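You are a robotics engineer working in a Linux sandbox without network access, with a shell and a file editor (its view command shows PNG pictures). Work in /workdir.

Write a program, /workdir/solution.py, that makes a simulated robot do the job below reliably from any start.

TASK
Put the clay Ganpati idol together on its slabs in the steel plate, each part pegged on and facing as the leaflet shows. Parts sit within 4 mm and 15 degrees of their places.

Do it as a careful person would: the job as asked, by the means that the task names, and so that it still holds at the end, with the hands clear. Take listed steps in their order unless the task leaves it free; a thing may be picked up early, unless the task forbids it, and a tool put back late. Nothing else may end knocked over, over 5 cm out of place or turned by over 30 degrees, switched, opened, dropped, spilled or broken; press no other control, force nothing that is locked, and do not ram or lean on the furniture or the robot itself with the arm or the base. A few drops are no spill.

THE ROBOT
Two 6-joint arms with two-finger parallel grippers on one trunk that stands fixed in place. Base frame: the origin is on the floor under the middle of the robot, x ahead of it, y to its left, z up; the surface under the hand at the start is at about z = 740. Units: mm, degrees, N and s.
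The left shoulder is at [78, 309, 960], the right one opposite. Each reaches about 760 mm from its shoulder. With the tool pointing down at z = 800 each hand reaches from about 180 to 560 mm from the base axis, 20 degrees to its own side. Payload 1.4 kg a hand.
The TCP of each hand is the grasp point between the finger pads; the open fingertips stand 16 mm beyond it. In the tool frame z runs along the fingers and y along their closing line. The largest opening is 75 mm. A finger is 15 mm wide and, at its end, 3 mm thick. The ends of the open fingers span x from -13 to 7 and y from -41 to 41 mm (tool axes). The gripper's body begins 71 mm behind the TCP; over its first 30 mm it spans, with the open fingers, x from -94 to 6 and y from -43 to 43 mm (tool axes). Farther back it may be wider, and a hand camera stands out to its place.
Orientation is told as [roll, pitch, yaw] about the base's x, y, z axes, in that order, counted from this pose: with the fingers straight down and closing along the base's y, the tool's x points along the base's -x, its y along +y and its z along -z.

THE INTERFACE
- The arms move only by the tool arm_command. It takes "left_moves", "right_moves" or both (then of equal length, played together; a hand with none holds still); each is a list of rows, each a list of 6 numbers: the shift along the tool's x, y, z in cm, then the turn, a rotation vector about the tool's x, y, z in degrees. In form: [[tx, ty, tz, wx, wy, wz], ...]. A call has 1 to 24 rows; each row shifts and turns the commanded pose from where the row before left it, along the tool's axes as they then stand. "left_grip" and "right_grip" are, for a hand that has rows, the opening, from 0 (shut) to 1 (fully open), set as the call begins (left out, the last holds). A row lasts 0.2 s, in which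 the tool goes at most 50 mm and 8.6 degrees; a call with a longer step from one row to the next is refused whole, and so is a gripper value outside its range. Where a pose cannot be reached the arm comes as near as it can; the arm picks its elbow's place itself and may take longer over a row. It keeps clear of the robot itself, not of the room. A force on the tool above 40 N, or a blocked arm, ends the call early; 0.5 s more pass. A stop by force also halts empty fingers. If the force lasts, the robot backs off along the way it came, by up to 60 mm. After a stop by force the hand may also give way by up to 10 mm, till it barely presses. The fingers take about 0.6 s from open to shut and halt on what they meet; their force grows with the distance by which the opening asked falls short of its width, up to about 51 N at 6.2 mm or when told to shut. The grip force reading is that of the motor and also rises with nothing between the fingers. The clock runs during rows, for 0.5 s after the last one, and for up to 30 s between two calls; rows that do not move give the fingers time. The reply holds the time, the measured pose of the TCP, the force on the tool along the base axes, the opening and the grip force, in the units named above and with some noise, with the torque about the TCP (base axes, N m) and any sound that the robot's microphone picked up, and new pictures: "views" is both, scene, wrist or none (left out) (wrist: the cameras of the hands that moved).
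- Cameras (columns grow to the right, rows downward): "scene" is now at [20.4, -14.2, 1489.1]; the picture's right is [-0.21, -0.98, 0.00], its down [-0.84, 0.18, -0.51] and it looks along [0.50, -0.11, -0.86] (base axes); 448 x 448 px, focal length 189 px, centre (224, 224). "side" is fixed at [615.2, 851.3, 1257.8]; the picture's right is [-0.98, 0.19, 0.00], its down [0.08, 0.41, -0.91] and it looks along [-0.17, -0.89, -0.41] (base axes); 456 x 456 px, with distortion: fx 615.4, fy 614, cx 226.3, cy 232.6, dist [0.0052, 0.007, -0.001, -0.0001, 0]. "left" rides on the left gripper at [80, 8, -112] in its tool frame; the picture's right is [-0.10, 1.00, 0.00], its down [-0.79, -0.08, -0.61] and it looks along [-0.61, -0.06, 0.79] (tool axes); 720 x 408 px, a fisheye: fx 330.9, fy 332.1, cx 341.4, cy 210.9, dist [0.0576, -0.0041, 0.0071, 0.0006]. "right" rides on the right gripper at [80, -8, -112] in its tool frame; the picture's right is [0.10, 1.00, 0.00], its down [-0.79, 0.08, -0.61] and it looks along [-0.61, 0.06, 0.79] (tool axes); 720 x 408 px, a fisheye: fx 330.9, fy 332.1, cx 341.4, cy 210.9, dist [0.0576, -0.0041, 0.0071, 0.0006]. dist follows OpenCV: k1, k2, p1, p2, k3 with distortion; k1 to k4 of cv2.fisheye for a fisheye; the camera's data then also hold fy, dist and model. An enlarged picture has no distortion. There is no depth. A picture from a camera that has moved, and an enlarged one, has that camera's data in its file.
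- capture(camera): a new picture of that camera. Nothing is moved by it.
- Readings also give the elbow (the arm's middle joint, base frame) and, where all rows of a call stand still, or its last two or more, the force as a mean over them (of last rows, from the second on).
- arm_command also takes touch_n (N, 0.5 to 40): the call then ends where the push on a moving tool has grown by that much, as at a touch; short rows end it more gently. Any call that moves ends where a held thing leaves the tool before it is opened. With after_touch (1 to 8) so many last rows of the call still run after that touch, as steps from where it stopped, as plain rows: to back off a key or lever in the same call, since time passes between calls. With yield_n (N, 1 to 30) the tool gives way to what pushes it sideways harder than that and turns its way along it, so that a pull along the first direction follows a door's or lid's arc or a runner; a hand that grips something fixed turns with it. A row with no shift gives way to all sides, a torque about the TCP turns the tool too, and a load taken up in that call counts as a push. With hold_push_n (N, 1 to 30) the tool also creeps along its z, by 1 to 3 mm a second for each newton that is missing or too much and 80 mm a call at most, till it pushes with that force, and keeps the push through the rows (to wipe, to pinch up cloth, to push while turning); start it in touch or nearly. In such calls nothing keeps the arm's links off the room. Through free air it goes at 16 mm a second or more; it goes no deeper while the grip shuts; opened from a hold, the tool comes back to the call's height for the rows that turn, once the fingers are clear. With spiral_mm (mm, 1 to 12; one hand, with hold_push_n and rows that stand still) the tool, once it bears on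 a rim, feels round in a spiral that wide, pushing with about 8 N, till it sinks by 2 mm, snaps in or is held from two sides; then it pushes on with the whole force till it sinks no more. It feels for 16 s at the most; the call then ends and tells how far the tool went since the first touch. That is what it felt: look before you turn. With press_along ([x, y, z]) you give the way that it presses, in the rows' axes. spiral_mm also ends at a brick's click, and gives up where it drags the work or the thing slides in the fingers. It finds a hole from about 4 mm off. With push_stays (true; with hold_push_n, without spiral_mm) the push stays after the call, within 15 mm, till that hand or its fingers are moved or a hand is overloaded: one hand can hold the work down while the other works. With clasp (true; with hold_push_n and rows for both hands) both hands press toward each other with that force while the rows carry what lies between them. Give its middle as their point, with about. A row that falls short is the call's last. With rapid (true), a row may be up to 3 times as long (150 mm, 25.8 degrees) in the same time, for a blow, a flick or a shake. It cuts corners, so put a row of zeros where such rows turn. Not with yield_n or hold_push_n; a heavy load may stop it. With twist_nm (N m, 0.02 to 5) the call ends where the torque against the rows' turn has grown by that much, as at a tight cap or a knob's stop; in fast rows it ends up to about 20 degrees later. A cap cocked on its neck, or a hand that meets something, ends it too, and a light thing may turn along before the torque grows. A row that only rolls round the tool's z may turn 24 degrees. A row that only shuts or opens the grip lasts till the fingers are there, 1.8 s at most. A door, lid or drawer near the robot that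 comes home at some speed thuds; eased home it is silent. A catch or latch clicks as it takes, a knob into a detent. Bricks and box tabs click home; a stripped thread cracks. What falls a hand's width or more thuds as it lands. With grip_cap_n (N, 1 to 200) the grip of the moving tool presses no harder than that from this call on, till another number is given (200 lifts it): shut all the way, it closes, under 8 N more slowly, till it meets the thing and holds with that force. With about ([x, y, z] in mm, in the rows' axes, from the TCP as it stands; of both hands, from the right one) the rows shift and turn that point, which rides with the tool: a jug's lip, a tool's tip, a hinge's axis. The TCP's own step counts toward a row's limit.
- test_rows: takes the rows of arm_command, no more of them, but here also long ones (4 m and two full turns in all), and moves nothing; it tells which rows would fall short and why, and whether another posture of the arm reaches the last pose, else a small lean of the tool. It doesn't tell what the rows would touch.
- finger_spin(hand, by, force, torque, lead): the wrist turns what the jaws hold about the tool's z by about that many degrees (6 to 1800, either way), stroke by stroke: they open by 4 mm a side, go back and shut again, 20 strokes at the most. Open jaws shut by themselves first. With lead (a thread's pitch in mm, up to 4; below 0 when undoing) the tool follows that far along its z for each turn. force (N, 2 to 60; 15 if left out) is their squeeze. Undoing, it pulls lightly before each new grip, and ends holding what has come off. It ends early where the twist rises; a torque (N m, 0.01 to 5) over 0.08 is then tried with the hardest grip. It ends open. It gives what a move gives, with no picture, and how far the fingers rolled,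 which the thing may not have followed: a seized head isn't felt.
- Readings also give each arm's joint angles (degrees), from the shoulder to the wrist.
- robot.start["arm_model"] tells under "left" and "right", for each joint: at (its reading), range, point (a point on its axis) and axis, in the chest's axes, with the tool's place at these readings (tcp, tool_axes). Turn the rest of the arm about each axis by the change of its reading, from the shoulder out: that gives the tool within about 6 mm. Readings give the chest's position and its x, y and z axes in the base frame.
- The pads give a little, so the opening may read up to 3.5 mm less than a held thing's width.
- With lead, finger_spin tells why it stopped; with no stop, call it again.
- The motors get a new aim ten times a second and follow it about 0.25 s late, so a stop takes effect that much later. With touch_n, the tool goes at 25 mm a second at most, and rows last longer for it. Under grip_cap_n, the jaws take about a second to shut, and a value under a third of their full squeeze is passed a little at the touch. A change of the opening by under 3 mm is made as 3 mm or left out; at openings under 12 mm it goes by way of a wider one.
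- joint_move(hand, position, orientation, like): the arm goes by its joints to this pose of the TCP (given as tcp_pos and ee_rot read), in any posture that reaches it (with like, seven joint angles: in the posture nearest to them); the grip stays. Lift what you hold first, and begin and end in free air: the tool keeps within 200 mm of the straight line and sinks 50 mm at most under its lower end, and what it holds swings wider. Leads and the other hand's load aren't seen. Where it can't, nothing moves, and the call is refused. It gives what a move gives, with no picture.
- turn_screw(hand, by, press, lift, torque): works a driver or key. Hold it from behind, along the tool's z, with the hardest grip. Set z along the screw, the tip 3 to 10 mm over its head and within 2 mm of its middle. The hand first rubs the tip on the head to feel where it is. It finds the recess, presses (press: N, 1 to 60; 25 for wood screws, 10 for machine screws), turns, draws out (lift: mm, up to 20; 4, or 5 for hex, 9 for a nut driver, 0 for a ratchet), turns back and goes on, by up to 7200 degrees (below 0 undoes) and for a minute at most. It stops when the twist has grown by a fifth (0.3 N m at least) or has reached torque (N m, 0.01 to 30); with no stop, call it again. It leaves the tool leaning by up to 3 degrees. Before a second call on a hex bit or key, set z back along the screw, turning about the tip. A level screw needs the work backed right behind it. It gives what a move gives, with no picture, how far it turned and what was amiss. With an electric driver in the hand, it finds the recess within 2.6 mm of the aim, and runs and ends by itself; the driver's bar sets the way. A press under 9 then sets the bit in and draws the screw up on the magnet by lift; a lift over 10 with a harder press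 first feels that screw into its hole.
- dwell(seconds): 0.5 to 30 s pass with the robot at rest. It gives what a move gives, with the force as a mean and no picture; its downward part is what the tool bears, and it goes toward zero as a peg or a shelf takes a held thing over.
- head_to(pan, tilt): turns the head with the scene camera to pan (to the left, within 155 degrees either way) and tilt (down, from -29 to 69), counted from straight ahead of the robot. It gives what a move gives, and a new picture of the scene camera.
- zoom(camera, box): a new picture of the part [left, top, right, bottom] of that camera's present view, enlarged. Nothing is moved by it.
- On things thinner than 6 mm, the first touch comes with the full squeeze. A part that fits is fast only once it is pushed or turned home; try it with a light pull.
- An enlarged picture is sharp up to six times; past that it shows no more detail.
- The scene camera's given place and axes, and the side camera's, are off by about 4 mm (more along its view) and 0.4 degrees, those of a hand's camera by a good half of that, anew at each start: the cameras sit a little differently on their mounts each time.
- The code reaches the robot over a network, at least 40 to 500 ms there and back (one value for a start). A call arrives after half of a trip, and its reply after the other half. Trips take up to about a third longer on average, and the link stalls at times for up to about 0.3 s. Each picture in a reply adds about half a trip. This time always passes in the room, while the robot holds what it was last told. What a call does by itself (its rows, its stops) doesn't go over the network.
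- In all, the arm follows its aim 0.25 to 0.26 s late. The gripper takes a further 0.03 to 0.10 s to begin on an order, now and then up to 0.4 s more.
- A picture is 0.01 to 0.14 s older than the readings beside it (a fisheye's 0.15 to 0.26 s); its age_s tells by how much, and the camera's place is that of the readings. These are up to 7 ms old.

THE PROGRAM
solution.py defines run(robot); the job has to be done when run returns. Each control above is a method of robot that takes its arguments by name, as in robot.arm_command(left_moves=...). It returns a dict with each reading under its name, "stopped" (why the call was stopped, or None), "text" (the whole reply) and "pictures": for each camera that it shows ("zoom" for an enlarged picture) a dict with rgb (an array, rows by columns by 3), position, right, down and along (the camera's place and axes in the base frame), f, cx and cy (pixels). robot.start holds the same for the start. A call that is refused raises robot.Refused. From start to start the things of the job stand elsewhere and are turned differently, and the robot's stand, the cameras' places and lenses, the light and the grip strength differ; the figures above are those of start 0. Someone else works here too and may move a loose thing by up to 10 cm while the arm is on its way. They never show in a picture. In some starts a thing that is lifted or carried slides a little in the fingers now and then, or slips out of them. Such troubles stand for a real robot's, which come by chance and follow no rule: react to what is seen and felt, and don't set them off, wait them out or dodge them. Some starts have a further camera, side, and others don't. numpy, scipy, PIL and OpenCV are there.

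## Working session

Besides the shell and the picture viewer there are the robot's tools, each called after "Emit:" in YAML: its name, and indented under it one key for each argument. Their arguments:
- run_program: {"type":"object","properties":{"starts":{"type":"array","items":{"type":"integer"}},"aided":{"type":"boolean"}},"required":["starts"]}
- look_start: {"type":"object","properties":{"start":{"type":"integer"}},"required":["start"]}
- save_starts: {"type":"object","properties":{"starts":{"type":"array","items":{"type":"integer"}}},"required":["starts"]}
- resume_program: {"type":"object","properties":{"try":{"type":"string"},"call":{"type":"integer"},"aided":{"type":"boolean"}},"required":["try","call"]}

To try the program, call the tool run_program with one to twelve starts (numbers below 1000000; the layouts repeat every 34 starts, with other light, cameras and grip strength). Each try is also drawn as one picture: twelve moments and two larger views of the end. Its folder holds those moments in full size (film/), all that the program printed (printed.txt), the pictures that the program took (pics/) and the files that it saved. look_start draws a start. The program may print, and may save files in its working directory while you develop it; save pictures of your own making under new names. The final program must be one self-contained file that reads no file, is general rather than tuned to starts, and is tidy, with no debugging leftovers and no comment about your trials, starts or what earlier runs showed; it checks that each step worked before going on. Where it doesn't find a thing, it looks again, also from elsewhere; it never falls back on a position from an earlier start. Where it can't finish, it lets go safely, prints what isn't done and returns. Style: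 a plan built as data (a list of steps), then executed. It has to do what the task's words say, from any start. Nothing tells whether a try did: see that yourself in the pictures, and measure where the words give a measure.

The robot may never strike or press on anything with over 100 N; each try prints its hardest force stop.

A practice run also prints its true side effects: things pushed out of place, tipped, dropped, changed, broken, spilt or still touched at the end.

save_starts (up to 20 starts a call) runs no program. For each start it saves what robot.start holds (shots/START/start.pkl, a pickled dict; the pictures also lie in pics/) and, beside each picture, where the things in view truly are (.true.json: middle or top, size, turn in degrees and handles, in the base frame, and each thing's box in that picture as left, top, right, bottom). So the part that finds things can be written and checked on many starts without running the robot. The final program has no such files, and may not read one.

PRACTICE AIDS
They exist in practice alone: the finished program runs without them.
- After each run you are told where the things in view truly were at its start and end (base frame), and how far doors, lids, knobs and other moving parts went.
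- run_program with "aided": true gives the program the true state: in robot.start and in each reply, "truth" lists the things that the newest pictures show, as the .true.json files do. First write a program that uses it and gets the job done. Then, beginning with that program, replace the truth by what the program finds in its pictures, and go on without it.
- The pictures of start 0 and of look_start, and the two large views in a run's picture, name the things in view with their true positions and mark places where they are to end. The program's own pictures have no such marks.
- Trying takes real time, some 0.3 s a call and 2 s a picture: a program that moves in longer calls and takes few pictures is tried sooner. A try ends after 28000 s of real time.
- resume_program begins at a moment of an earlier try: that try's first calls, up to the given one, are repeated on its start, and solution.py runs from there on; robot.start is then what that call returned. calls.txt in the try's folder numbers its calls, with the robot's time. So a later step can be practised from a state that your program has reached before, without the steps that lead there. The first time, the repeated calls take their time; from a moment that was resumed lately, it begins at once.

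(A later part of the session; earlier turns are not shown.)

```bash
cd /workdir; cat src/72_looking.py src/76_job.py
```

```text
# ======================================================================== finding out where things are

NEIGHBOURHOOD = 95.0


def is_gone(share, length):
    """Whether so little of an outline is borne out that the thing can't be there."""
    return share < 0.3 and length > 40


class Scout:
    """Keeps the room up to date with the cameras."""

    def __init__(self, rig):
        self.rig, self.robot, self.scene_error, self.inspected = rig, rig.robot, np.eye(4), []

    @property
    def room(self):
        return self.rig.room

    def overview(self, pan=-10, tilt=58):
        """The table as the scene camera shows it with the empty arms out of the way."""
        for arm in self.rig.arms:
            self.rig.step_aside(arm)
        whole = View.of(self.robot.head_to(pan=pan, tilt=tilt)['pictures']['scene'])
        uv = whole.project([(x, y, TABLE) for x in range(180, 860, 20) for y in range(-760, 560, 20)])
        tiles, side = [], 75
        for top in np.arange(uv[:, 1].min(), uv[:, 1].max() - 12, 62):
            u = uv[(uv[:, 1] >= top) & (uv[:, 1] < top + side), 0]
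            for left in np.linspace(u.min(), u.max() - side, int(np.ceil((np.ptp(u) - side) / 64)) + 1):
                corner = np.clip([left, top], 0, len(whole.rgb) - side).astype(int)
                reply = self.robot.zoom(camera='scene', box=[*corner.tolist(), *(corner + side).tolist()])
                tiles.append(View.of(reply['pictures']['zoom']))
        plan = mosaic(tiles, whole, (150, -800), (930, 620))
        plan.T = self.scene_error @ plan.T
        return plan

    def locate_slabs(self):
        """An overview that shows the slabs, and their pose."""
        for pan, tilt in ((-10, 58), (-22, 52), (2, 62)):
            plan = self.overview(pan, tilt)
            base = find_base(plan)
            if base is not None:
                error = pose(p=(base[:3, 3] - plan.eye) * (TABLE - base[2, 3]) / (base[2, 3] - plan.eye[2]))
                return plan, base, error
        raise Trouble('the slabs are not to be seen')

    def survey(self):
        """Finds the slabs, the furniture and the parts roughly, from above."""
        plan, base, error = self.locate_slabs()
        self.scene_error, plan.T, base = error @ self.scene_error, error @ plan.T, error @ base
        self.rig.room, self.rig.doubt = Room(base, *find_furniture(plan, base)), 18
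        self.guess(plan, False)

    def guess(self, plan, in_plate):
        """Puts what an overview shows in the place of earlier guesses, as far as it explains the clay there."""
        def shows(piece, known):
            region = silhouette(piece, plan)
            return not region.any() or unexplained(plan, known)[region].mean() > 0.3

        room, earlier = self.room, self.room.loose
        room.loose = [piece for piece in earlier if piece.sure and shows(piece, [])]
        room.loose += recognise(plan, self.missing(), room.pieces(), room.levels,
                                lambda at: room.on_table(at) and (in_plate or not room.in_plate(at)))
        room.loose += [piece for piece in earlier if piece not in room.loose and shows(piece, room.pieces())]
        keep('plan', plan, room)  # dev

    def missing(self):
        """The kinds of the parts that are neither seated, nor held, nor surely found."""
        kinds = [step.kind for step in PLAN if step.name not in self.room.seated]
        for piece in [arm.load for arm in self.rig.arms if arm.load] + [piece for piece in self.room.loose if piece.sure]:
            if piece.kind in kinds:
                kinds.remove(piece.kind)
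        return kinds

    def calibrate(self):
        """Learns the arms' errors from the pegs of the bare slabs, seen in many postures."""
        rig, base, sightings = self.rig, self.room.base, []
        for arm in rig.arms:
            visited, seen = [arm.q], 0
            while seen < 10 and len(visited) < 20:
                rig.visit(arm, rig.vantages(arm, apply(base, BASE_PEGS), (200, 400), (25, 88),
                                            lambda ways, q: -cdist(q, visited).min(1) / 20))
                visited.append(arm.q)
                view = arm.look(base[:3, 3] + 25 * Z, 130)
                match = match_base_pegs(view, base, 50)
                if match:
                    sightings.append(Sighting(view, arm.posture, *match))
                    seen += 1
            rig.step_aside(arm)
        models = {arm.hand: arm.model for arm in rig.arms}
        misses = calibrate(sightings, models, base)[1] if sightings else []
        sightings = [sighting for sighting, miss in zip(sightings, misses) if miss < 2.5]
        if min(sum(sighting.view.hand == hand for sighting in sightings) for hand in HANDS) < 5:
            raise Trouble('the pegs on the slabs do not show well enough')
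        found, misses = calibrate(sightings, models, base)
        log('calibrated', misses, (found - base)[:3, 3])  # dev
        self.room.move(found @ inv(base))
        self.scene_error, rig.doubt = found @ inv(base) @ self.scene_error, 0

    def take_vantage(self, arm, centre, pieces, earlier, ranges=(220, 340), elevations=(20, 85)):
        """Brings a camera to see a place or the pieces there from another side than earlier pictures did."""
        def dislike(ways, _):
            return 8 * np.maximum(ways @ sides.T - 0.4, 0).max(1, initial=0) + 3 * (ways[:, 2] - 0.75) ** 2

        sides = np.reshape([unit(view.eye - centre) for view in earlier], (-1, 3))
        points = centre + 15 * np.r_[bearing(np.arange(0, 360, 90), 0), [Z]]
        if norm((arm.other.tool[:3, 3] - centre)[:2]) < 260:
            self.rig.step_aside(arm.other)
        self.rig.visit(arm, self.rig.vantages(arm, points, ranges, elevations, dislike, pieces))

    def inspect(self, centre, pieces=()):
        """Looks at a place closely and brings the loose parts there up to date; gives those, and the pictures."""
        def near(at, radius=0.0):
            return (norm((at - centre)[:2]) < NEIGHBOURHOOD + 0.3 * radius and room.on_table(at)
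                    and all(view.shows(view.project(at), 0.5 * radius * view.scale(at)) for view in views))

        arm = min((arm for arm in self.rig.arms if not arm.load), key=lambda arm: norm(centre - SHOULDER[arm.hand]))
        room, views = self.room, []
        for _ in range(2):
            self.take_vantage(arm, centre, pieces, views)
            views.append(arm.look(centre, 135))
        if room.in_plate(centre):
            self.fit_idol([view.facing(centre, 135, 2) for view in views], centre, 8)
        expected = [piece for piece in room.loose if piece in pieces or near(piece.centre, piece.radius)]
        found = [piece for piece in sorted(expected, key=lambda piece: -piece.share) if self.confirm(piece, views)]
        unseated = [step.kind for step in PLAN if step.name not in room.seated]
        for view in views:
            for piece in recognise(view.facing(centre, 135, 1.6), unseated, room.pieces(), room.levels, near):
                expected.append(piece)
                room.loose.append(piece)
                if self.confirm(piece, views):
                    found.append(piece)
                    alike = [other for other in room.loose if other.sure and other.kind is piece.kind]
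                    for other in alike if len(alike) > unseated.count(piece.kind) else []:
                        other.sure = other in found
        for piece in expected:
            if piece not in found and not self.is_bare(piece, views):
                room.loose.append(piece)
        for piece, twin in itertools.combinations(sorted(found, key=lambda piece: -piece.share), 2):
            if twin in room.loose and piece.distance(apply(twin.T, thinned(twin.solid.points, 100))).mean() < 4:
                room.loose.remove(twin)
        self.inspected.append(centre)
        return [piece for piece in found if piece in room.loose], views

    def is_bare(self, piece, views):
        """Whether pictures show a piece's place, and no clay there but that of other parts."""
        known, clay = self.room.pieces(), []
        for view in close_ups(piece, views):
            points, normals = piece.rim(view.eye, [*known, *view.hidden_by], 2, view)
            if len(points):
                clay += list(sample(unexplained(view, known), view.project(points - 3 * normals)[None])[0])
        under_others = any(other.distance(piece.centre[None])[0] < 5 for other in known)
        return np.mean(clay) < 0.2 if len(clay) > piece.radius else under_others

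    def confirm(self, piece, views):
        """Makes sure of a loose piece from close pictures, or strikes it off."""
        known = self.room.hiding(piece)
        seen = tested([piece], close_ups(piece, views), known)[0] if piece.sure else piece
        if not piece.sure or seen.share < piece.share - 0.12:
            seen = identify(piece, views, known, self.room.levels)
        log('seen', piece.kind.shape.__name__, piece.sure, round(seen.share, 2), seen.centre - piece.centre)  # dev
        keep('confirm', seen, views, known)  # dev
        piece.sure = seen.share > 0.62
        if piece.sure:
            piece.T, piece.share = seen.T, seen.share
        else:
            self.room.loose.remove(piece)
        return piece.sure

    def find(self, kind, seat):
        """The loose part of a kind that lies nearest to a seat, as close pictures have just shown it, and those."""
        looked = []
        for search in (list, self.look_over, lambda: self.unseen_places(looked[:1])):
            places, before = search(), len(looked)
            while True:
                likely = sorted((piece for piece in self.room.loose if piece.kind is kind
                                 and sum(norm(piece.centre - at) < 25 for at in looked[before:]) <= 2 * piece.sure),
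                                key=lambda piece: norm(piece.centre - seat) - 300 * piece.sure)[:1]
                if not likely and not places:
                    break
                centre = likely[0].centre if likely else places.pop(0)
                looked += [centre] * len(likely)
                with contextlib.suppress(OutOfReach):
                    found, views = self.inspect(centre, likely)
                    for piece in found:
                        if piece.kind is kind and (piece in likely or norm(piece.centre - centre) < 25):
                            return piece, views
        raise Lost('it is nowhere to be seen')

    def look_over(self):
        """Renews the guesses from a new overview; gives their places."""
        self.guess(self.overview(), True)
        return [piece.centre for piece in sorted(self.room.loose, key=lambda piece: piece.share) if not piece.sure]

    def unseen_places(self, last_seen):
        """Places all over the table: first those round where a part was last seen, or else on the boards."""
        room = self.room
        places = np.array([(room.base[0, 3] + ahead, y, BOARD)
                           for ahead in range(-190, 280, 115) for y in range(-690, 500, 115)])
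        places = places[room.on_table(places)]
        if last_seen:
            return list(places[np.argsort(norm(places - last_seen[0]))])
        ranks = np.min([np.maximum(board.distance(places), 0) for board in room.levels], 0)
        ranks += 300 * room.in_plate(places) + 300 * (cdist(places, [*self.inspected, Z]).min(1) < 50)
        return list(places[np.argsort(ranks)])

    def fit_idol(self, views, pivot, reach, doubted=(), holder=None, swing=4.0):
        """Fits the seated parts and a holder's load to pictures, in the first one's reckoning; gives their shares."""
        room, idol = self.room, loosely(np.eye(4), pivot, (0.4, 0.4, 0.7), reach / 3)
        things = {}
        for name, piece in room.seated.items():
            play = (0, 0) if name == 'slabs' else ((2, 2, 6), 1.2) if name in doubted else ((0.8, 0.8, 2), 0.4)
            things[name] = piece.solid, (*idol, *loosely(piece.T, apply(piece.T, piece.kind.hole), *play))
        if holder:
            things['load'] = holder.load.solid, (holder.tool, *loosely(holder.load.T, PINCH, (2, swing, 2), (2, 1, 2)))
        shots = [Shot(view, () if view is views[0] else loosely(view.T, pivot, 0.4, reach / 2), things, room.loose)
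                 for view in views]
        for shot in shots if reach > 4 else []:
            slide([shot], shot.camera[1] if shot is not shots[0] else idol[1], reach)
        fit(shots, (3, 2.5, 2, 1.3, 0.9, 0.9))
        log('fitted', 'idol', idol[1].x, 'cam', *(shot.camera[1].x[3:] for shot in shots[1:]),  # dev
            *((name, things[name][1][-2].x) for name in (['load'] if holder else [*doubted][-1:])))  # dev
        keep('observe', shots)  # dev
        for name, piece in room.seated.items():
            piece.T = end_of(things[name][1])
        if holder:
            holder.load.T = inv(holder.tool) @ end_of(things['load'][1])
        return {name: agreement(shots, name) for name in things}

    def review(self, doubted, may_have_moved=True):
        """Looks at the idol from several sides; gives the shares of its parts."""
        room = self.room
        centre, views = apply(room.base, (0, 0, 60)), []
        for arm in self.rig.arms:
            for _ in range(0 if arm.load else 3 if arm.other.load else 2):
                self.take_vantage(arm, centre, list(room.seated.values()), views, (260, 380), (12, 60))
                views.append(arm.look(centre, 135, 2))
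        shares = self.fit_idol(views, centre, 8, doubted)
        if may_have_moved and shares['slabs'][0] < 0.35:
            _, base, error = self.locate_slabs()
            room.move_idol(error @ base)
            return self.review(doubted, False)
        for name in doubted:
            if shares[name][0] < 0.5 and room.seated[name].kind not in (SLABS, TRUNK):
                shares[name] = max(shares[name][0], self.seek_turned(room.seated[name], views)), shares[name][1]
        room.level()
        return shares

    def seek_turned(self, piece, views):
        """Gives the share of a seated part that has turned on its peg, and its pose then; or else 0."""
        foot, yaws = apply(piece.T, piece.kind.hole), np.arange(0, 360 / piece.kind.alike, 24)
        best = tested([Piece(piece.kind, turned(piece.T, yaw * Z, foot)) for yaw in yaws], close_ups(piece, views),
                      self.room.pieces(piece))[0]
        log('turned', round(best.share, 2), rotvec((best.T @ inv(piece.T))[:3, :3]))  # dev
        if best.share < 0.65:
            return 0.0
        piece.T = best.T
        return best.share
# ======================================================================== the job

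PATIENCE = 8
TIME_LIMIT = 14000
ALLOWED = 4.0, 15.0


class Job:
    """Works through the plan, and takes up again what has come undone."""

    def __init__(self, robot):
        self.rig = Rig(robot)
        self.scout = Scout(self.rig)
        self.handler = Handler(self.rig, self.scout)
        self.planner, self.upset = None, False
        self.setbacks, self.seatings, self.tried = Counter(), Counter(), {step.name: [] for step in PLAN}

    @property
    def room(self):
        return self.rig.room

    @property
    def holder(self):
        return next((arm for arm in self.rig.arms if arm.load), None)

    def prepare(self):
        """Finds the things and calibrates the arms; tells whether that worked."""
        for _ in range(3):
            with self.caught('getting ready'):
                self.scout.survey()
                self.scout.calibrate()
                return True
        return False

    def next_step(self):
        """The first step still to do whose peg is there, as long as patience and time last."""
        seated, in_time = self.room.seated, max(arm.reply['t'] for arm in self.rig.arms) < TIME_LIMIT
        return next((step for step in PLAN if step.name not in seated and step.on in seated
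                     and self.setbacks[step.name] < PATIENCE and in_time), None)

    def assemble(self):
        """Carries out the steps, and sets down a part that is left in a hand."""
        self.setbacks.clear()
        while step := self.next_step():
            keep('state', self, step)  # dev
            with self.caught(step.name):
                self.advance(step)
        for _ in range(4):
            with self.caught('putting it back'):
                if self.holder:
                    self.move_on(None)

    @contextlib.contextmanager
    def caught(self, name):
        """Counts a trouble against a step, and brings the arms into a known state."""
        try:
            yield
        except (Trouble, self.rig.robot.Refused) as trouble:
            print(f'{name}: {trouble}')
            log('TROUBLE', name, trouble)  # dev
            self.setbacks[name] += PATIENCE if isinstance(trouble, Lost) else 1
            self.upset |= isinstance(trouble, Upset)
            for arm in self.rig.arms:
                arm.recover_aim()
                arm.wait(1)
                if arm.load and arm.gap < 1.5:
                    self.room.loose.append(Piece(arm.load.kind, set_down(arm.load.kind, arm.held.T, self.room.levels)))
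                    self.upset |= bool(self.room.in_plate(arm.held.centre, 60))
                    arm.load = None

    def advance(self, step):
        """Takes the step's part one stage further on its way to its seat."""
        self.setbacks[step.name] += 0.3
        if self.upset:
            self.upset = False
            self.audit(list(self.room.seated))
        elif self.holder:
            self.move_on(step)
        else:
            self.fetch(step)

    def fetch(self, step):
        """Takes the step's part, or else a part that keeps the hands from it."""
        piece, views = self.scout.find(step.kind, self.room.seat(step)[:3, 3])
        if self.sits(step, piece):
            self.room.loose.remove(piece)
            self.room.seated[step.name] = piece
            return
        planner = Planner(self.rig.arms, self.room, step, piece, self.tried[step.name], self.setbacks[step.name] > 3)
        choice = planner.first_grasp()
        if not choice and (hindrance := planner.hindrance()):
            piece, views = self.scout.find(hindrance[0].kind, hindrance[0].centre)
            its_step = next(other for other in PLAN if other.kind is piece.kind)
            planner = Planner(self.rig.arms, self.room, its_step, piece, self.tried[its_step.name], keep_off=hindrance[1])
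            choice = planner.first_grasp()
        if not choice:
            raise Trouble('there is no way to take it')
        arm, grasp, width = choice
        log('PICK', piece.kind.shape.__name__, arm.hand, round(width), round(angle((piece.T @ inv(grasp))[:3, 2], -Z)))  # dev
        self.planner = planner
        self.tried[planner.step.name].append(grasp)
        self.handler.pick(arm, piece, grasp, width, views)

    def move_on(self, step):
        """Seats the held part, passes it to the other hand, or sets it down."""
        arm, planner = self.holder, self.planner
        if planner.step is not step and planner.keep_off is None:
            planner.keep_off = []
        route = planner.onward(arm)
        if route.action == 'rest':
            self.handler.put_down(arm, route.tool)
        elif route.action == 'pass':
            self.handler.hand_over(arm, route.tool, route.onward, route.width)
        else:
            Seating(self.handler, step, arm, route.tool, self.setbacks[step.name] < 4).carry_out()
            self.seatings[step.name] += 1
            for arm in self.rig.arms:
                arm.barred = arm.barred[:0]
            piece = self.room.seated[step.name]
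            if piece.share < 0.5 or not self.sits(step, piece):
                self.audit([step.name], strict=True)

    def sits(self, step, piece, strict=True):
        """Whether a piece is at the step's place; if strict, well within what is allowed at its first two seatings."""
        bears = any(other.on == step.name for other in PLAN)
        bounds = (2.6 if bears else 3.2, 11) if strict and self.seatings[step.name] < 3 else ALLOWED
        return np.less(self.room.astray(step, piece), bounds).all()

    def audit(self, names, strict=False):
        """Looks at the idol closely; of the named parts, those count as loose again that are gone or sit askew."""
        seated, shares = self.room.seated, self.scout.review(names)
        log('AUDIT', *(f'{step.name} {shares[step.name][0]:.2f} {np.array(self.room.astray(step, seated[step.name]))};'  # dev
                       for step in PLAN if step.name in names))  # dev
        for step in PLAN:
            if step.name in seated and (step.name in names or step.on not in seated):
                piece, gone = seated[step.name], is_gone(*shares[step.name]) or step.on not in seated
                laden = any(other.on == step.name and other.name in seated for other in PLAN)
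                piece.share = shares[step.name][0]
                if gone or not (laden or self.sits(step, piece, strict)):
                    print(f'{step.name}: it does not sit as it should')
                    log('TROUBLE', step.name, 'unseated', gone)  # dev
                    piece.sure = not gone
                    self.room.loose.append(seated.pop(step.name))

    def undone(self):
        seated = self.room.seated
        return [step.name for step in PLAN if step.name not in seated or not self.sits(step, seated[step.name], False)]


def run(robot):
    job = Job(robot)
    if job.prepare():
        for _ in range(3):
            job.assemble()
            with job.caught('checking the idol'):
                job.audit(list(job.room.seated))
                if len(job.room.seated) > len(PLAN):
                    break
    for arm in job.rig.arms:
        with job.caught('taking the hands away'):
            job.rig.step_aside(arm)
    print('Not done: ' + ', '.join(job.undone()) if job.undone() else 'The idol is put together.')
```

```bash
cd /workdir; cat src/74_handling.py src/75_seating.py
```

```text
# ======================================================================== taking, leaving and passing parts

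GRIP, FIRM_GRIP = 20, 48
SLIPS = [(0 * Y, 7), (0 * Y, 18), *((sign * swing, 9) for swing in (14 * Y, 30 * Y, 15 * Z, 15 * X, 50 * Y, 75 * Y)
                                    for sign in (1, -1))]
HALO_SLIPS = [(swing * Y, 48) for swing in (0, 15, -15, 30, -30, 50, -50)]


class Handler:
    """Takes parts and lets them go."""

    def __init__(self, rig, scout):
        self.rig, self.scout = rig, scout

    @property
    def room(self):
        return self.rig.room

    def sight(self, arm, piece, earlier, reach, needed=True):
        """Fits a piece anew to a picture from where the arm stands; earlier views tell how deep it lies in that."""
        arm.settle()
        views = close_ups(piece, [*earlier, arm.look(piece.centre, 1.15 * piece.radius + 22)])
        drift = loosely(np.eye(4), piece.centre, 0.5, reach / 2.5)
        chain = (*drift, *loosely(piece.T, piece.centre, 2, 1))
        shots = [Shot(view, () if view is views[-1] else (*drift, *loosely(view.T, piece.centre, 0, 0.7)),
                      {piece: (piece.solid, chain)}, self.room.hiding(piece)) for view in views]
        slide(shots[-1:], drift[1], reach)
        fit(shots)
        share = agreement(shots[-1:], piece)[0]
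        log('sighted', round(share, 2), (end_of(chain) - piece.T)[:3, 3], rotvec((end_of(chain) @ inv(piece.T))[:3, :3]))  # dev
        keep('sight', shots)  # dev
        if share < 0.45:
            if needed:
                raise Trouble('it is not where it was seen')
            return earlier
        piece.T = end_of(chain)
        return [shot.view for shot in shots]

    def grasp(self, arm, piece, grasp, width, views):
        """Shuts the fingers on a piece, so that it lies at grasp in the tool's axes."""
        goal, opening = piece.T @ inv(grasp), width + TO_TAKE
        self.rig.approach(arm, goal, -self.rig.stand_off(arm, goal, piece, opening) * goal[:3, 2], opening)
        start = arm.tool
        try:
            for back, step, reach in ((18, 11, 7), (0, 5, 3)):
                views = self.sight(arm, piece, views, reach, needed=not arm.other.load)
                goal = piece.T @ inv(grasp)
                if arm.creep(backed(goal, back), goal[:3, 2], step, 1.0 + back / 10, give=8) > 3.5:
                    raise Trouble('the fingers met something on their way')
            if piece.kind is EAR and piece.T[2, 2] < 0.75:
                self.touch_down(arm)
            arm.wait(3, grip=0, grip_cap_n=GRIP)
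            arm.wait(2)
            log('gripped', round(width, 1), arm.gap, arm.reply[arm.hand + '_finger_force'], (arm.tool - goal)[:3, 3])  # dev
            if not (6 if piece.kind is HALO else max(width - 8, 1.5)) < arm.gap < width + 4:
                arm.wait(1, grip=opening)
                raise Trouble('the fingers did not close on it as they should')
        except Trouble:
            self.withdraw(arm, -arm.tool[:3, 2], (arm.tool - start)[:3, 3] @ arm.tool[:3, 2])
            raise
        held = inv(arm.tool) @ piece.T
        arm.load = Piece(piece.kind, squared(piece.kind, shifted(held, (grasp - held)[1, 3] * Y)))
        arm.load.sure = True
        if piece.kind is HALO:
            arm.wait(2, grip=0, grip_cap_n=FIRM_GRIP)

    def touch_down(self, arm):
        """Sets the fingertips on the ground if they are near it, so that a flat part can't slip out under them."""
        tips = carried(arm.tool, finger_balls(arm.gap))
        height = (tips[:, 2] - tips[:, 3] - level_at(self.room.levels, tips[:, :3])).min()
        log('tips', height)  # dev
        if -1.5 < height < 4:
            arm.creep(shifted(arm.tool, -(height + 2.5) * Z), -Z, 2, guided=10, give=4)

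    def withdraw(self, arm, way, distance, careful=14):
        """Moves the tool straight off, gently at first."""
        tool = arm.tool
        for _ in range(2):
            arm.recover_aim()
            try:
                arm.creep(shifted(tool, min(careful, distance) * way), way, 3.5, give=8)
                if distance > careful:
                    arm.steer(shifted(tool, distance * way))
                return
            except OutOfReach:
                self.rig.step_aside(arm.other)

    def pick(self, arm, piece, grasp, width, views):
        way = self.room.way_out(piece)
        if views[-1].hand != arm.hand:
            views = self.sight_from_afar(arm, piece, views)
        self.grasp(arm, piece, grasp, width, views)
        self.room.loose.remove(piece)
        pegged = self.room.pegged(piece)
        if pegged and piece.kind is HALO:
            self.room.turn_board(piece.centre, 0.8 * rotvec((arm.held.T @ inv(piece.T))[:3, :3])[2])
        self.withdraw(arm, way, LIFT[2], 18 if pegged else 8)
        if self.see_load(arm) > 6:
            arm.load.sure = False

    def sight_from_afar(self, arm, piece, views):
        """Brings a piece that the other arm's camera has seen into this arm's reckoning."""
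        self.scout.take_vantage(arm, piece.centre, [piece], views)
        return self.sight(arm, piece, views, 12)

    def see_load(self, arm, watcher=None):
        """Finds how the load lies between the fingers; tells by how many mm it has slid.

        The halo takes the other arm as a watcher, since the hand's own camera sees its disc edge-on."""
        arm.settle()
        if arm.gap < 1.5:
            raise Trouble('it has slipped out of the fingers')
        load, tool, fits = arm.load, arm.tool, []
        if load.kind is HALO and abs(load.T[1, 1]) > 0.95 and not watcher:
            return 0.0
        view = close_ups(arm.held, [(watcher or arm).look(arm.held.centre, 1.15 * load.radius + 22)])[0]
        for swing, reach in HALO_SLIPS if watcher else SLIPS:
            chain = (tool, *loosely(turned(load.T, swing, PINCH), PINCH, (4, 9, 4), (reach / 2.3, 1, reach / 2.3)))
            shots = [Shot(view, (), {load: (load.solid, chain)})]
            slide(shots, chain[2], (reach, 0, reach))
            fit(shots, (4, 3, 2, 1.3, 0.9))
            found, length = agreement(shots, load)
            share = found * min(length / 40, 1)
            fits.append((share - 0.14 * bool(fits) - norm(swing) / 600, share, length, inv(tool) @ end_of(chain), shots))
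            if fits[-1][0] > 0.76:
                break
        _, share, length, T, shots = max(fits, key=lambda entry: entry[0])
        log('load', len(fits), round(share, 2), (T - load.T)[:3, 3], rotvec((T @ inv(load.T))[:3, :3]), arm.gap)  # dev
        keep('load', shots)  # dev
        if share < 0.4:
            load.sure = length < 40
            return 0.0 if load.sure else np.inf
        slid = norm(apply(T, load.solid.points) - apply(load.T, load.solid.points)).mean()
        load.T, load.sure = T, True
        return slid

    def release(self, arm):
        """Opens the fingers as wide as suits what stands round them; gives the piece as they leave it."""
        piece, openings = arm.held, np.clip(arm.gap + 1.5 + np.array([TO_LEAVE, 10, 14, 19]), 12.5, OPEN)
        q = arm.solve(backed(arm.tool, np.array([0, 6, 14, 24, 36])))[0]
        obstacles = [piece, *self.room.obstacles(), *arm.other.obstacles()[1:4]]
        gaps = [np.minimum(arm.leeway(q, opening, obstacles), 5).sum() for opening in openings]
        arm.load, piece.share, piece.sure = None, 0.9, True
        arm.wait(2, grip=openings[np.argmax(gaps)])
        return piece

    def back_off(self, arm, piece):
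        self.withdraw(arm, -arm.tool[:3, 2], self.rig.stand_off(arm, arm.tool, piece, arm.gap))

    def put_down(self, arm, tool):
        rest = tool @ arm.load.T
        self.rig.approach(arm, tool, LIFT)
        self.see_load(arm)
        tool = rest @ inv(arm.load.T)
        arm.steer(shifted(tool, 14 * Z))
        depth = 5 if arm.load.sure else 15
        left = arm.creep(shifted(tool, -depth * Z), -Z, 2, guided=depth + 8, give=4) - depth
        log('put down', left)  # dev
        if left > 11 and arm.load.sure and arm.load.kind is not HALO:
            self.room.furniture.insert(0, Box.standing(arm.held.centre[:2], (30, 30), 0, TABLE + 25))
            self.withdraw(arm, Z, LIFT[2] - left)
            raise Trouble('something lies where it was to rest')
        piece = self.release(arm)
        piece.T = set_down(piece.kind, piece.T, self.room.levels)
        self.room.loose.append(piece)
        self.back_off(arm, piece)

    def hand_over(self, giver, tool, grasp, width):
        taker = giver.other
        self.rig.step_aside(taker)
        self.rig.travel(giver, giver.solve(tool)[0])
        self.see_load(giver)
        piece = giver.held
        views = self.sight_from_afar(taker, piece, [giver.look(piece.centre, 1.15 * piece.radius + 22)])
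        self.grasp(taker, piece, grasp, width, views)
        self.back_off(giver, self.release(giver))
        self.see_load(taker)
# ======================================================================== putting a part on its peg

SEARCH = [(0, 0, 0), (0, 0, 0), (2, 0, 0), (-2, 0, 0), (0, 2, 0), (0, -2, 0)]
FEEL = 0.85 * np.sqrt(np.arange(8))[:, None] * bearing(137.5 * np.arange(8), 0)


class Seating:
    """Puts the part that an arm holds on the peg of a step, while the other arm's camera watches.

    While it is wary, it stops at pictures that leave a doubt. swing is by how much the part's turn between the
    fingers may be off."""

    def __init__(self, handler, step, arm, tool, wary):
        self.handler, self.rig, self.room, self.step, self.arm = handler, handler.rig, handler.room, step, arm
        seats = seat_choices(step.kind, self.room.seat(step))[0][:, 0]
        self.turn = inv(seats[0]) @ seats[norm(rotvec((inv(seats) @ tool @ arm.load.T)[:, :3, :3])).argmin()]
        self.wary, self.swing = wary, 4.0

    @property
    def seat(self):
        return self.room.seat(self.step) @ self.turn

    @property
    def foot(self):
        return apply(self.seat, self.step.kind.hole)

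    @property
    def hole(self):
        """The part's hole in the tool's axes."""
        return apply(self.arm.load.T, self.step.kind.hole)

    @property
    def out(self):
        return -self.room.seat(self.step)[:3, :3] @ self.step.kind.way_in

    def tool(self, height=0.0):
        """The tool's pose with the part at a height over its seat."""
        return shifted(self.seat @ inv(self.arm.load.T), height * self.out)

    def misfit(self):
        """How far the held part's hole lies over its peg's foot, and beside the peg."""
        off = apply(self.arm.tool, self.hole) - self.foot
        return off @ self.out, norm(np.cross(off, self.out))

    def carry_out(self):
        arm, handler, step, clear = self.arm, self.handler, self.step, self.step.length + 25
        if step.kind is HALO:
            self.show()
        self.rig.approach(arm, self.tool(), clear * self.out)
        slid = handler.see_load(arm)
        if self.wary and (slid > 9 or slid > 3.5 and not self.has_room()):
            raise Trouble('it has slid in the fingers')
        width, heights = (24, (25, 45, 65)) if step.kind is HALO else (7, (5, step.length + 5))
        self.post_watcher(self.tool(), width, heights)
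        self.observe(8)
        arm.steer(self.tool(clear))
        try:
            if not any(self.lower(frame(self.out, X) @ offset) for offset in SEARCH):
                raise Upset('it does not go onto its peg')
        except Trouble:
            if arm.gap > 1.5:
                handler.withdraw(arm, self.out, clear - self.misfit()[0])
            raise
        if step.on in STEPS:
            self.straighten()
        self.room.seated[step.name] = piece = handler.release(arm)
        handler.back_off(arm, piece)
        piece.share = self.observe(3)
        self.room.level()

    def has_room(self):
        """Whether the hand can get to the seat with the part as it now lies in the fingers."""
        visit = Visits(self.arm, self.tool()[None, None], self.arm.gap + 1.5, 0, TO_LEAVE,
                       (self.step.length + 25) * self.out, self.room.obstacles(), 1.5)
        return len(cheapest([visit])[0]) > 0

    def show(self):
        """Holds the halo up beside the idol, which hides its foot at the seat, to learn how it hangs in the fingers."""
        arm = self.arm
        shifts = [(ahead, SIDE[arm.hand] * aside, 50) for aside in (115, 90, -115) for ahead in (0, -35, 30)]
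        for tool in shifted(self.tool(), np.array(shifts)):
            q, margin = arm.solve(tool[None])
            if margin[0] > 3 and arm.allowed(q)[0] and arm.leeway(q, OPEN, self.room.obstacles(), True, arm.load)[0] > 6:
                self.rig.approach(arm, tool, 0 * Z)
                self.post_watcher(tool, 24, (0, 50, 100), 300)
                if self.observe(8) < 0.5 and self.wary and self.handler.see_load(arm, arm.other) > 8:
                    raise Trouble('it has slid in the fingers')
                if self.observe(3) > 0.55:
                    self.swing = 0.25
                return

    def post_watcher(self, tool, width, heights, nearest=190):
        """Brings the other camera to see the part's foot along the fingers' closing line, which their own can't."""
        def dislike(ways, _):
            return 5 * (1 - (ways @ tool[:3, 1]) ** 2) + 2 * (ways @ self.out) ** 2

        arm = self.arm
        ring = width * bearing(np.arange(0, 360, 90), 0) @ frame(self.out, tool[:3, 1]).T
        points = np.concatenate([apply(tool, self.hole) + height * self.out + ring for height in heights])
        holder = [*arm.obstacles(tool)[:4], *arm.obstacles(backed(tool, 1.4 * STAND_OFF))[:4]]
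        self.rig.visit(arm.other, self.rig.vantages(arm.other, points, (nearest, 540), (6, 72), dislike,
                                                    keep_off=holder, floor=TABLE + 45))

    def observe(self, reach):
        """Fits the idol and the part to a picture from each hand; gives the part's share."""
        arm, name = self.arm, self.step.name
        arm.settle()
        part = arm.held if arm.load else self.room.seated[name]
        centre = (self.foot + part.centre) / 2
        radius = max(norm(part.centre - centre) + part.radius + 8, 72)
        views = [hand.look(centre, radius, 2.6 if radius < 90 else 2) for hand in (arm, arm.other)]
        shares = self.handler.scout.fit_idol(views, self.foot, reach, [name], arm if arm.load else None, self.swing)
        log('shares', shares['load' if arm.load else name][0], shares[self.step.on][0],  # dev
            np.array(self.misfit() if arm.load else self.room.astray(self.step, self.room.seated[name])))  # dev
        if arm.load and self.wary and is_gone(*shares[self.step.on]):
            raise Upset(f'the {self.step.on} cannot be made out')
        return shares['load' if arm.load else name][0]

    def lower(self, offset):
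        """One try to slide the part onto its peg; tells whether it is so far on that it may be let go."""
        arm, length, down = self.arm, self.step.length, -self.out
        above = self.misfit()[0] > length + 7
        arm.creep(self.tool(length + 7), down if above else -down, 6 if above else 3, 1.5, give=8, point=self.hole)
        if self.observe(3) < 0.35 and self.wary:
            raise Trouble('it does not lie in the fingers as it did')
        if arm.solve(np.array([self.tool(), self.tool(length)]))[1].min() < 1:
            raise OutOfReach('the arm cannot hold it square to its seat')
        left = arm.creep(shifted(self.tool(-1), offset), down, 2.2, 0.8, length + 2.5, point=self.hole,
                         feel=FEEL @ frame(down, X).T)
        log('lowered', left - 1)  # dev
        for give in (7, 11, None):
            self.observe(3)
            height, beside = self.misfit()
            if not (give and 2.2 < height < length - 2 and beside < 3.5):
                return height < (3 if self.step.kind is TRUNK else length - 5) and beside < 5
            arm.creep(self.tool(-1), down, 2.2, guided=length + 10, give=give, point=self.hole)

    def straighten(self):
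        """Leads the part round with the one that bears it, if that has turned on its own peg."""
        arm, bearer = self.arm, self.room.seated[self.step.on]
        yaw = rotvec((bearer.T @ inv(self.room.place(STEPS[self.step.on])))[:3, :3])[2]
        straight = turned(bearer.T, -yaw * Z, apply(bearer.T, bearer.kind.hole))
        goal, middle = self.room.seat(self.step, straight) @ self.turn @ inv(arm.load.T), arm.load.centre
        move = apply(goal, middle) - apply(self.tool(), middle)
        if norm(move) > 1.3 and arm.solve(goal)[1] > 1:
            log('straighten', yaw, move)  # dev
            arm.creep(goal, unit(move), 1.5, give=5, point=middle)
            self.observe(3)
```

```bash
cd /workdir; cat src/62_routes.py src/70_moving.py
```

```text
# ======================================================================== how a part gets to its place

LIFT = 45 * Z
EASY = 7.0


@dataclass
class Route:
    """What to do with a part held in one of some grasps: 'seat' it, 'rest' it or 'pass' it on, with the tool at a pose.

    To pass it, the other hand takes it in the grasp given by onward, at a width."""
    cost: float
    grasp: int
    action: str
    tool: np.ndarray
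    onward: np.ndarray = None
    width: float = 0.0


def seat_choices(kind, seat):
    """The poses (n, 1, 4, 4) in which a part can go onto its peg, and their costs.

    The halo stands farthest off; it may lean forward till it is let go."""
    if kind is HALO:
        leans = np.array([[0], [1.5], [3]])
        return seat @ pose(rot(X, leans), kind.hole) @ pose(p=np.negative(kind.hole)), 3 * leans
    seats = alike_poses(kind, seat)[:, None]
    return seats, np.minimum(angle(seats[..., :3, 1], seat[:3, 1]) / 4, 5) * (kind is BELLY)


class Planner:
    """Weighs the ways to bring a piece to the seat of a step: at once, by way of the table, or from hand to hand.

    The grasps that were tried before cost more, and so does a change of grasp with each of them.
    If daring, it also weighs grasps that are apt to slip. With keep_off, the piece is only to be put aside, clear of
    those bodies."""

    def __init__(self, arms, room, step, piece, tried, daring=False, keep_off=None):
        self.arms, self.room, self.piece, self.kind, self.keep_off = arms, room, piece, step.kind, keep_off
        self.step, self.lift = step, LIFT[2] * room.way_out(piece)
        self.lying, self.obstacles, self.finals = room.resting(piece), room.obstacles(piece), {}
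        self.detour, self.daring, self.begun = 2.0 + 2 * len(tried), daring, Counter()
        self.grasps, self.widths, self.costs = self.ways_to_hold(self.obstacles)
        for grasp in tried:
            self.costs += 4 * np.any([resemble(self.grasps, alike) for alike in alike_poses(step.kind, grasp)], 0)
        self.seats, self.seat_costs = seat_choices(step.kind, room.seat(step))
        self.way_out = -(step.length + 25) * room.seat(step)[:3, :3] @ step.kind.way_in
        self.placings = {arm: self.placing(arm, self.grasps, self.widths, slack=11) for arm in arms}

    def placing(self, arm, grasps, widths, grace=0.0, slack=0.0):
        return Visits(arm, self.seats @ inv(grasps), widths, self.seat_costs, TO_LEAVE, self.way_out, self.obstacles,
                      grace, slack)

    def ways_to_hold(self, obstacles):
        """The piece's poses in the tool's axes, the widths there, and their costs."""
        piece, arm = Piece(self.kind, self.lying), min(self.arms, key=lambda arm: norm(self.piece.centre - SHOULDER[arm.hand]))
        grasps, widths, costs = map(np.array, zip(*grasps_of(self.kind, self.piece.T[2, :3])))
        sound = slipperiness(piece, grasps, widths) < 100
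        found = [*zip(grasps[sound], widths[sound], costs[sound]),
                 *makeshift_grasps(arm, piece, grasps[sound], self.lift, obstacles)]
        grasps, widths, costs = map(np.array, zip(*found))
        costs = np.where(costs < (70 if self.daring else 30), costs + slipperiness(piece, grasps, widths), np.inf)
        return grasps[costs < 100], widths[costs < 100], costs[costs < 100]

    def picks(self, arm, grasps, widths, obstacles):
        tools = alike_poses(self.kind, self.lying)[:, None] @ inv(grasps)
        return Visits(arm, tools, widths, 0, TO_TAKE, self.lift, obstacles)

    def final_grasps(self, arm):
        if arm not in self.finals:
            self.finals[arm] = varied(self.placings[arm], self.grasps, self.costs, 70)
        return self.finals[arm]

    def first_grasp(self):
        """The arm that is to take the piece where it lies, the piece's pose in its tool and the width there, or None."""
        picks = {arm: self.picks(arm, self.grasps, self.widths, self.obstacles) for arm in self.arms}
        options = [(cost, arm, grasp) for arm in self.arms if self.keep_off is None
                   for grasp, cost in zip(*cheapest([picks[arm], self.placings[arm]], 1, self.costs))]
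        log('direct', [(round(cost, 1), arm.hand) for cost, arm, _ in options])  # dev
        if min((cost for cost, _, _ in options), default=np.inf) > EASY + self.detour:
            for arm in self.arms:
                chosen, costs = varied(picks[arm], self.grasps, self.costs, 70)
                routes = self.detours(arm, self.grasps[chosen], self.widths[chosen], costs) if len(chosen) else []
                options += [(route.cost, arm, chosen[route.grasp]) for route in routes]
                log('detours', arm.hand, len(chosen), [(round(route.cost, 1), route.action) for route in routes])  # dev
        if options:
            _, arm, grasp = min(options, key=lambda option: option[0])
            return arm, inv(picks[arm].best(grasp)) @ self.lying, self.widths[grasp]
        return None

    def hindrance(self):
        """The loose part that keeps the hands from this piece, and the bodies of the arm that would take it; or None."""
        near = [other for other in self.room.loose if 0 < norm(other.centre - self.piece.centre) < 280]
        obstacles = self.room.obstacles(self.piece, *near)
        grasps, widths, costs = self.ways_to_hold(obstacles)
        for arm in self.arms:
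            picks, options = self.picks(arm, grasps, widths, obstacles), []
            for grasp, cost in zip(*cheapest([picks], 20, costs)):
                q = arm.solve(backed(picks.best(grasp), np.array([0, 18, STAND_OFF])))[0]
                blocking = [other for other in near if arm.leeway(q, widths[grasp] + TO_TAKE, [other]).min() < 1]
                if blocking:
                    options.append((cost + 10 * len(blocking), blocking[0], arm.obstacles(picks.best(grasp))))
            if options:
                return min(options, key=lambda option: option[0])[1:]
        return None

    def onward(self, arm):
        """The best route for the piece as the arm holds it. If that is not known for sure, it has to be set down.

        An action costs more with each time that the arm has begun it in vain."""
        def cost(route):
            return route.cost + 6 * self.begun[arm, route.action]

        G, width = arm.load.T[None], np.array([arm.gap + 1.5])
        placing = self.placing(arm, G, width, 1.5, 6)
        routes = [Route(total, 0, 'seat', placing.best(0)) for total in cheapest([placing])[1] if self.keep_off is None]
        if not arm.load.sure:
            routes = list(self.by_table(arm, G, width, np.zeros(1), 1.5))
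        elif not routes or cost(routes[0]) > EASY + self.detour:
            routes += self.detours(arm, G, width, np.zeros(1), 1.5)
        log('onward', [(round(cost(route), 1), route.action) for route in routes])  # dev
        route = min(routes, key=cost, default=Route(0, 0, 'rest', self.lying @ inv(arm.load.T)))
        self.begun[arm, route.action] += 1
        return route

    def detours(self, arm, grasps, widths, costs, grace=0.0):
        routes = list(self.by_table(arm, grasps, widths, costs, grace))
        return routes + list(self.by_hand(arm, grasps, widths, costs, grace) if self.keep_off is None else [])

    def rests(self):
        """Poses in which the piece can be left at the free spots: upright, or as it lay."""
        solid, boards, yaws = self.kind.solid, self.room.boards, rot(Z, np.arange(0, 360, 30))
        axes = [] if self.kind is TRUNK else list(yaws[:max(12 // self.kind.alike, 1)])
        if self.lying[2, 2] < 0.75 or self.kind is TRUNK:
            axes += list(yaws @ self.lying[:3, :3])
        rests = np.reshape([set_down(self.kind, pose(R, spot - R @ solid.centre), boards)
                            for spot in self.room.free_spots(self.piece, self.keep_off or []) for R in axes], (-1, 4, 4))
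        balls = carried(rests, balls_round(solid, 6))
        standing = [*self.room.furniture, self.room.rim, *self.room.pieces(self.piece), *(self.keep_off or [])]
        return rests[(clearance(standing, balls) > 8) & (np.ptp(level_at(boards, balls[..., :3]), axis=1) == 0)]

    def by_table(self, arm, grasps, widths, costs, grace):
        """Routes to a rest from which an arm can seat the piece, and at a high cost one to any rest."""
        def visits(arm, grasps, widths, costs, turns):
            tools = turns[:, None] @ inv(grasps)[:, None]
            return Visits(arm, tools.reshape(-1, len(rests), 4, 4), np.tile(widths, len(turns))[:, None],
                          np.tile(costs, len(turns))[:, None], TO_TAKE, LIFT, self.obstacles, grace)

        rests = self.rests()
        if len(rests):
            upright, turns = rests[:, 2, 2] > 0.99, alike_poses(self.kind, rests, 12)
            leave = visits(arm, grasps, widths, costs, np.where(upright[:, None, None], turns, rests))
            ring = rests[:, None, :3, 3] + 55 * bearing(np.arange(0, 360, 30), 0)
            cramped = (np.ptp(level_at(self.room.boards, ring), axis=1) > 0) | self.room.in_plate(ring).any(1)
            base = self.detour + 1.5 * cramped + (6 + 4 * cramped) * (upright & (self.kind in (EAR, HALO)))
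            options = [cheapest([leave], 1, base + 30 + abs(rests[:, 1, 3]) / 50)]
            for taker in self.arms:
                chosen, onward = (a[:240 // (2 + len(turns))] for a in self.final_grasps(taker))
                if len(chosen):
                    options.append(cheapest([leave, visits(taker, self.grasps[chosen], self.widths[chosen], onward, turns)],
                                            1, base))
            for columns, totals in options:
                for k, cost in zip(columns, totals):
                    yield Route(cost, leave.cost[:, k].argmin() % len(grasps), 'rest', leave.best(k))

    def by_hand(self, giver, grasps, widths, costs, grace):
        """A route by way of the other hand. An ear is not taken edge to edge, since it would shoot out."""
        chosen, onward = self.final_grasps(giver.other)
        others, other_widths = self.grasps[chosen], self.widths[chosen]
        total = self.detour + 2 + costs[:, None] + onward
        total[(angle(grasps[:, None, 2, :3], others[:, 2, :3]) < 70) | (other_widths > 30) & (self.kind is EAR)] = np.inf
        taker = np.concatenate([carried(inv(others), balls) for balls in
                                (finger_balls(other_widths), finger_balls(other_widths + TO_TAKE), wrist_balls(False))], 1)
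        for row, G, width in zip(total, grasps, widths):
            apart = np.flatnonzero(np.isfinite(row))
            gaps = clearance(hand_bodies(inv(G), width) + hand_bodies(inv(G), width + TO_TAKE)[1:], taker[apart], 10)
            row[apart] += crowding(gaps - 2 + grace)
        for _ in range(12):
            if not np.isfinite(total).any():
                break
            i, j = np.unravel_index(total.argmin(), total.shape)
            for cost, tool in self.meetings(giver, grasps[i], others[j]):
                yield Route(total[i, j] + cost, i, 'pass', tool, others[j], other_widths[j])
                return
            total[np.outer(angle(grasps[:, 2, :3], grasps[i, 2, :3]) < 20, angle(others[:, 2, :3], others[j, 2, :3]) < 20)] = np.inf

    def meetings(self, giver, grasp, other):
        """Poses of the giver's tool at which the other hand can take the piece, with their costs; the best first."""
        nearest = self.room.base[0, 3] - 140
        places = RANDOM.uniform((nearest, -200, 830), (520, 220, 960), (7000, 3))
        poses = pose(Rotation.random(len(places), RANDOM).as_matrix(), places)
        tools = {giver: poses @ inv(grasp), giver.other: poses @ inv(other)}
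        margin = np.min([arm.solve(backed(T, back))[1] for arm, T in tools.items() for back in (0, STAND_OFF)], 0)
        costs = (12 / np.maximum(margin, 1) + self.room.in_plate(places, 20) + (places[:, 2] - 850) / 100
                 + np.maximum(nearest + 60 - places[:, 0], 0) / 50)
        for k in np.argsort(costs + 100 * (margin < 6))[:min((margin >= 6).sum(), 40)]:
            postures = {arm: arm.solve(backed(T[k], np.array([0, STAND_OFF])))[0] for arm, T in tools.items()}
            if all(arm.allowed(q).all() and arm.leeway(q, 50, self.obstacles + arm.other.obstacles(tools[arm.other][k])[:1],
                                                       False).min() > 8 for arm, q in postures.items()):
                yield costs[k], tools[giver][k]
# ======================================================================== moving both arms about the room

OVERHEAD = TABLE + 75
OPEN = 75.0


def lowest(tools, load=None):
    """The height of the lowest point of a hand and its load."""
    balls = np.r_[finger_balls(OPEN, False), wrist_balls(False)]
    if load:
        balls = np.r_[balls, carried(load.T, balls_round(load.solid, 6))]
    return (tools[..., 2, :3] @ balls[:, :3].T - balls[:, 3]).min(-1) + tools[..., 2, 3]


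class Rig:
    """Both arms and their ways through the room. doubt is by how much the room and the hands may yet be off."""

    def __init__(self, robot):
        self.robot, self.arms, self.doubt = robot, [Arm(robot, hand) for hand in HANDS], 0
        self.arms[0].other, self.arms[1].other = self.arms[::-1]
        self.room = Room(pose(p=(470, 0, TABLE)), [], [Box.standing((650, 0), (1000, 3000), 0, TABLE + 175)])

    def obstacles(self, arm):
        return [Padded(thing, self.doubt) for thing in self.room.obstacles() + arm.other.obstacles()]

    def way(self, arm, goal, careful=False):
        """The corners of a way to joint angles. Only near its ends may it come low or close to things.

        A careful way keeps low and off the table's edge, so that a part that slips out stays on the table."""
        def free(q):
            links = arm.model.links(q)
            same, margin = arm.solve(links[6])
            apart = links[6][:, None, :3, 3] - tools[:, :3, 3]
            near_end = norm((q[:, None] - ends) * EFFORT).min(1) < 6
            good = (norm(same - q) < 1) & (near_end | (margin > least_margin) & arm.allowed(q))
            good &= norm((links[4][:, :3, 3] - SHOULDER[arm.hand])[:, :2]) > 90
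            good &= lowest(links[6], arm.load) > np.minimum((lows + 0.6 * norm(apart[..., :2])).min(1), OVERHEAD)
            if arm.load:
                good &= near_end | self.room.on_table(links[6][:, :3, 3])
            if careful:
                good &= links[6][:, 2, 3] < max(*tools[:, 2, 3], TABLE + 160) + 45
                good &= links[6][:, 0, 3] > min(*tools[:, 0, 3], self.room.base[0, 3] - 70) - 25
            need, doubtful = np.minimum((gaps + 0.15 * norm(apart)).min(1), 9), np.flatnonzero(good)
            for fine in (False, True):
                doubtful = doubtful[arm.leeway(q[doubtful], arm.gap, obstacles, fine, arm.load) < need[doubtful]]
            good[doubtful] = False
            return good

        obstacles, ends = self.obstacles(arm), np.array([arm.q, goal])
        tools = arm.model.tool(ends)
        gaps, lows = arm.leeway(ends, arm.gap, obstacles, True, arm.load) - 0.3, lowest(tools, arm.load) - 3
        least_margin = min(2.5, arm.solve(tools)[1].min() - 0.2)
        raised = [arm.solve(np.array([shifted(backed(tool, back), up * Z) for back, up in
                                      ((0, 50), (50, 0), (0, 140), (50, 50), (110, 60), (50, 140))])) for tool in tools]
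        corners = find_path(*ends, free, [q[margin > 3] for q, margin in raised], 120 if careful else 250)
        log('way', corners is not None) if careful else None  # dev
        return self.way(arm, goal) if careful and corners is None else corners

    def travel(self, arm, goal, opening=None, right_of_way=True):
        """Takes an arm to joint angles, with its fingers no wider on the way than they are to be there."""
        if opening is not None and opening < arm.gap - 2:
            arm.wait(1, grip=opening)
        for _ in range(4):
            arm.recover_aim()
            corners = self.way(arm, goal, bool(arm.load))
            if corners is None:
                if not (right_of_way and self.step_aside(arm.other)):
                    break
                continue
            try:
                for start, end in zip(corners, corners[1:]):
                    arm.follow(joint_line(start, end), 30 if arm.load else 42)
            except OutOfReach:
                continue
            if opening is not None and opening > arm.gap + 2:
                arm.wait(1, grip=opening)
            return
        arm.barred = np.r_[arm.barred, [goal]]
        raise OutOfReach(f'the {arm.hand} arm finds no way')

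    def step_aside(self, arm):
        """Parks an arm if it is empty and not parked yet; tells whether it did."""
        if arm.load or abs(arm.q[0]) > 90:
            return False
        self.travel(arm, PARKED * [SIDE[arm.hand], 1, 1, 1, 1, 1], right_of_way=False)
        return True

    def stand_off(self, arm, tool, piece, gap):
        """How far behind a pose the fingers are clear of the piece that they hold there, as far as there is room."""
        deepest = apply(inv(tool) @ piece.T, piece.solid.points)[:, 2].min()
        backs = np.linspace(STAND_OFF, max(30 - deepest, STAND_OFF), 5)
        q, margin = arm.solve(backed(tool, backs[1:]))
        good = (margin > 2) & arm.allowed(q) & (arm.leeway(q, gap, self.room.obstacles(piece)) > 2)
        return backs[np.argmin(np.r_[good, False])]

    def approach(self, arm, tool, away, opening=None):
        """Brings a tool to a shift away from a pose, with the other arm out of the way from there on."""
        q = arm.solve(np.array([shifted(tool, away), tool, backed(tool, STAND_OFF)]))[0]
        if arm.leeway(q, OPEN, arm.other.obstacles(), False, arm.load).min() < ROOMY - 1:
            self.step_aside(arm.other)
        self.travel(arm, q[0], opening)

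    def vantages(self, arm, points, ranges, elevations, dislike, unseen=(), keep_off=(), floor=OVERHEAD):
        """Joint angles from which an arm's camera has points in sight, the best first. Unseen pieces hide nothing."""
        count = 12000
        ways = bearing(RANDOM.uniform(0, 360, count), RANDOM.uniform(*elevations, count))
        distances = RANDOM.uniform(*ranges, count)
        eyes = points.mean(0) + ways * distances[:, None]
        axes = frame(-ways, RANDOM.normal(size=ways.shape)) @ rot(X, -RANDOM.uniform(10, 18, count))
        tools = pose(axes, eyes) @ inv(arm.model.mount)
        q, margin = arm.solve(tools)
        costs = dislike(ways, q) + distances / 100 + norm((q - arm.q) * EFFORT) / 80
        good = np.flatnonzero(margin > 4)
        good = good[lowest(tools[good]) > floor]
        sights = points[:, None] + (eyes[good, None] - points)[:, :, None] * np.geomspace(0.03, 0.9, 20)[:, None]
        hiding = [*self.room.furniture, *self.room.pieces(*unseen), *arm.other.obstacles()[:4], *keep_off]
        costs[good] += 8 * (clearance(hiding, np.pad(sights, [(0, 0)] * 3 + [(0, 1)]), 2) < 0.5).mean(1)
        obstacles, free = [*self.obstacles(arm), *keep_off], []
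        for batch in np.array_split(good[np.argsort(costs[good])], 1 + len(good) // 200):
            if len(free) < 4:
                free += list(batch[arm.allowed(q[batch]) & (arm.leeway(q[batch], OPEN, obstacles, False) > 8)])
        return q[np.array(free, int)]

    def visit(self, arm, postures):
        """Takes an arm to the first of some postures that it can get to, and lets it come to rest."""
        for q in postures[:4]:
            try:
                self.travel(arm, q, OPEN)
            except OutOfReach:
                continue
            arm.settle()
            return
        raise OutOfReach(f'the {arm.hand} camera cannot get there')
```

```bash
cd /workdir; ls runs/023_start27 runs/023_start27/film | head -40; cat runs/023_start27/say.txt | head -30; cat runs/023_start27/printed.txt | head
```

```text
runs/023_start27:
calls.txt
film
film.png
log.pkl
pics
printed.txt
say.txt
solution.py

runs/023_start27/film:
00_0s.png
01_17s.png
02_59s.png
03_79s.png
04_106s.png
05_127s.png
06_164s.png
07_194s.png
08_245s.png
09_281s.png
10_356s.png
11_419s.png
23 t17 base 0.89 [506.9 -48.6 735.6]
23 t17 base 0.58 [516.8 -48.3 735.9]
98 t147 TROUBLE getting ready the right camera cannot get there
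115 t150 base 0.86 [504.5 -48.4 739.5]
115 t150 base 0.55 [514.3 -48.1 739.8]
192 t278 TROUBLE getting ready the right camera cannot get there
209 t281 base 0.85 [504.3 -48.4 739.9]
209 t281 base 0.55 [514.  -48.1 740.2]
283 t417 TROUBLE getting ready the right camera cannot get there
285 t419 END cpu 99
getting ready: the right camera cannot get there
getting ready: the right camera cannot get there
getting ready: the right camera cannot get there
Not done: right bolster, left bolster, belly, right leg, left leg, mouse, chest, blessing arm, open-handed arm, head, trunk, right ear, left ear, crown, modak, halo
```

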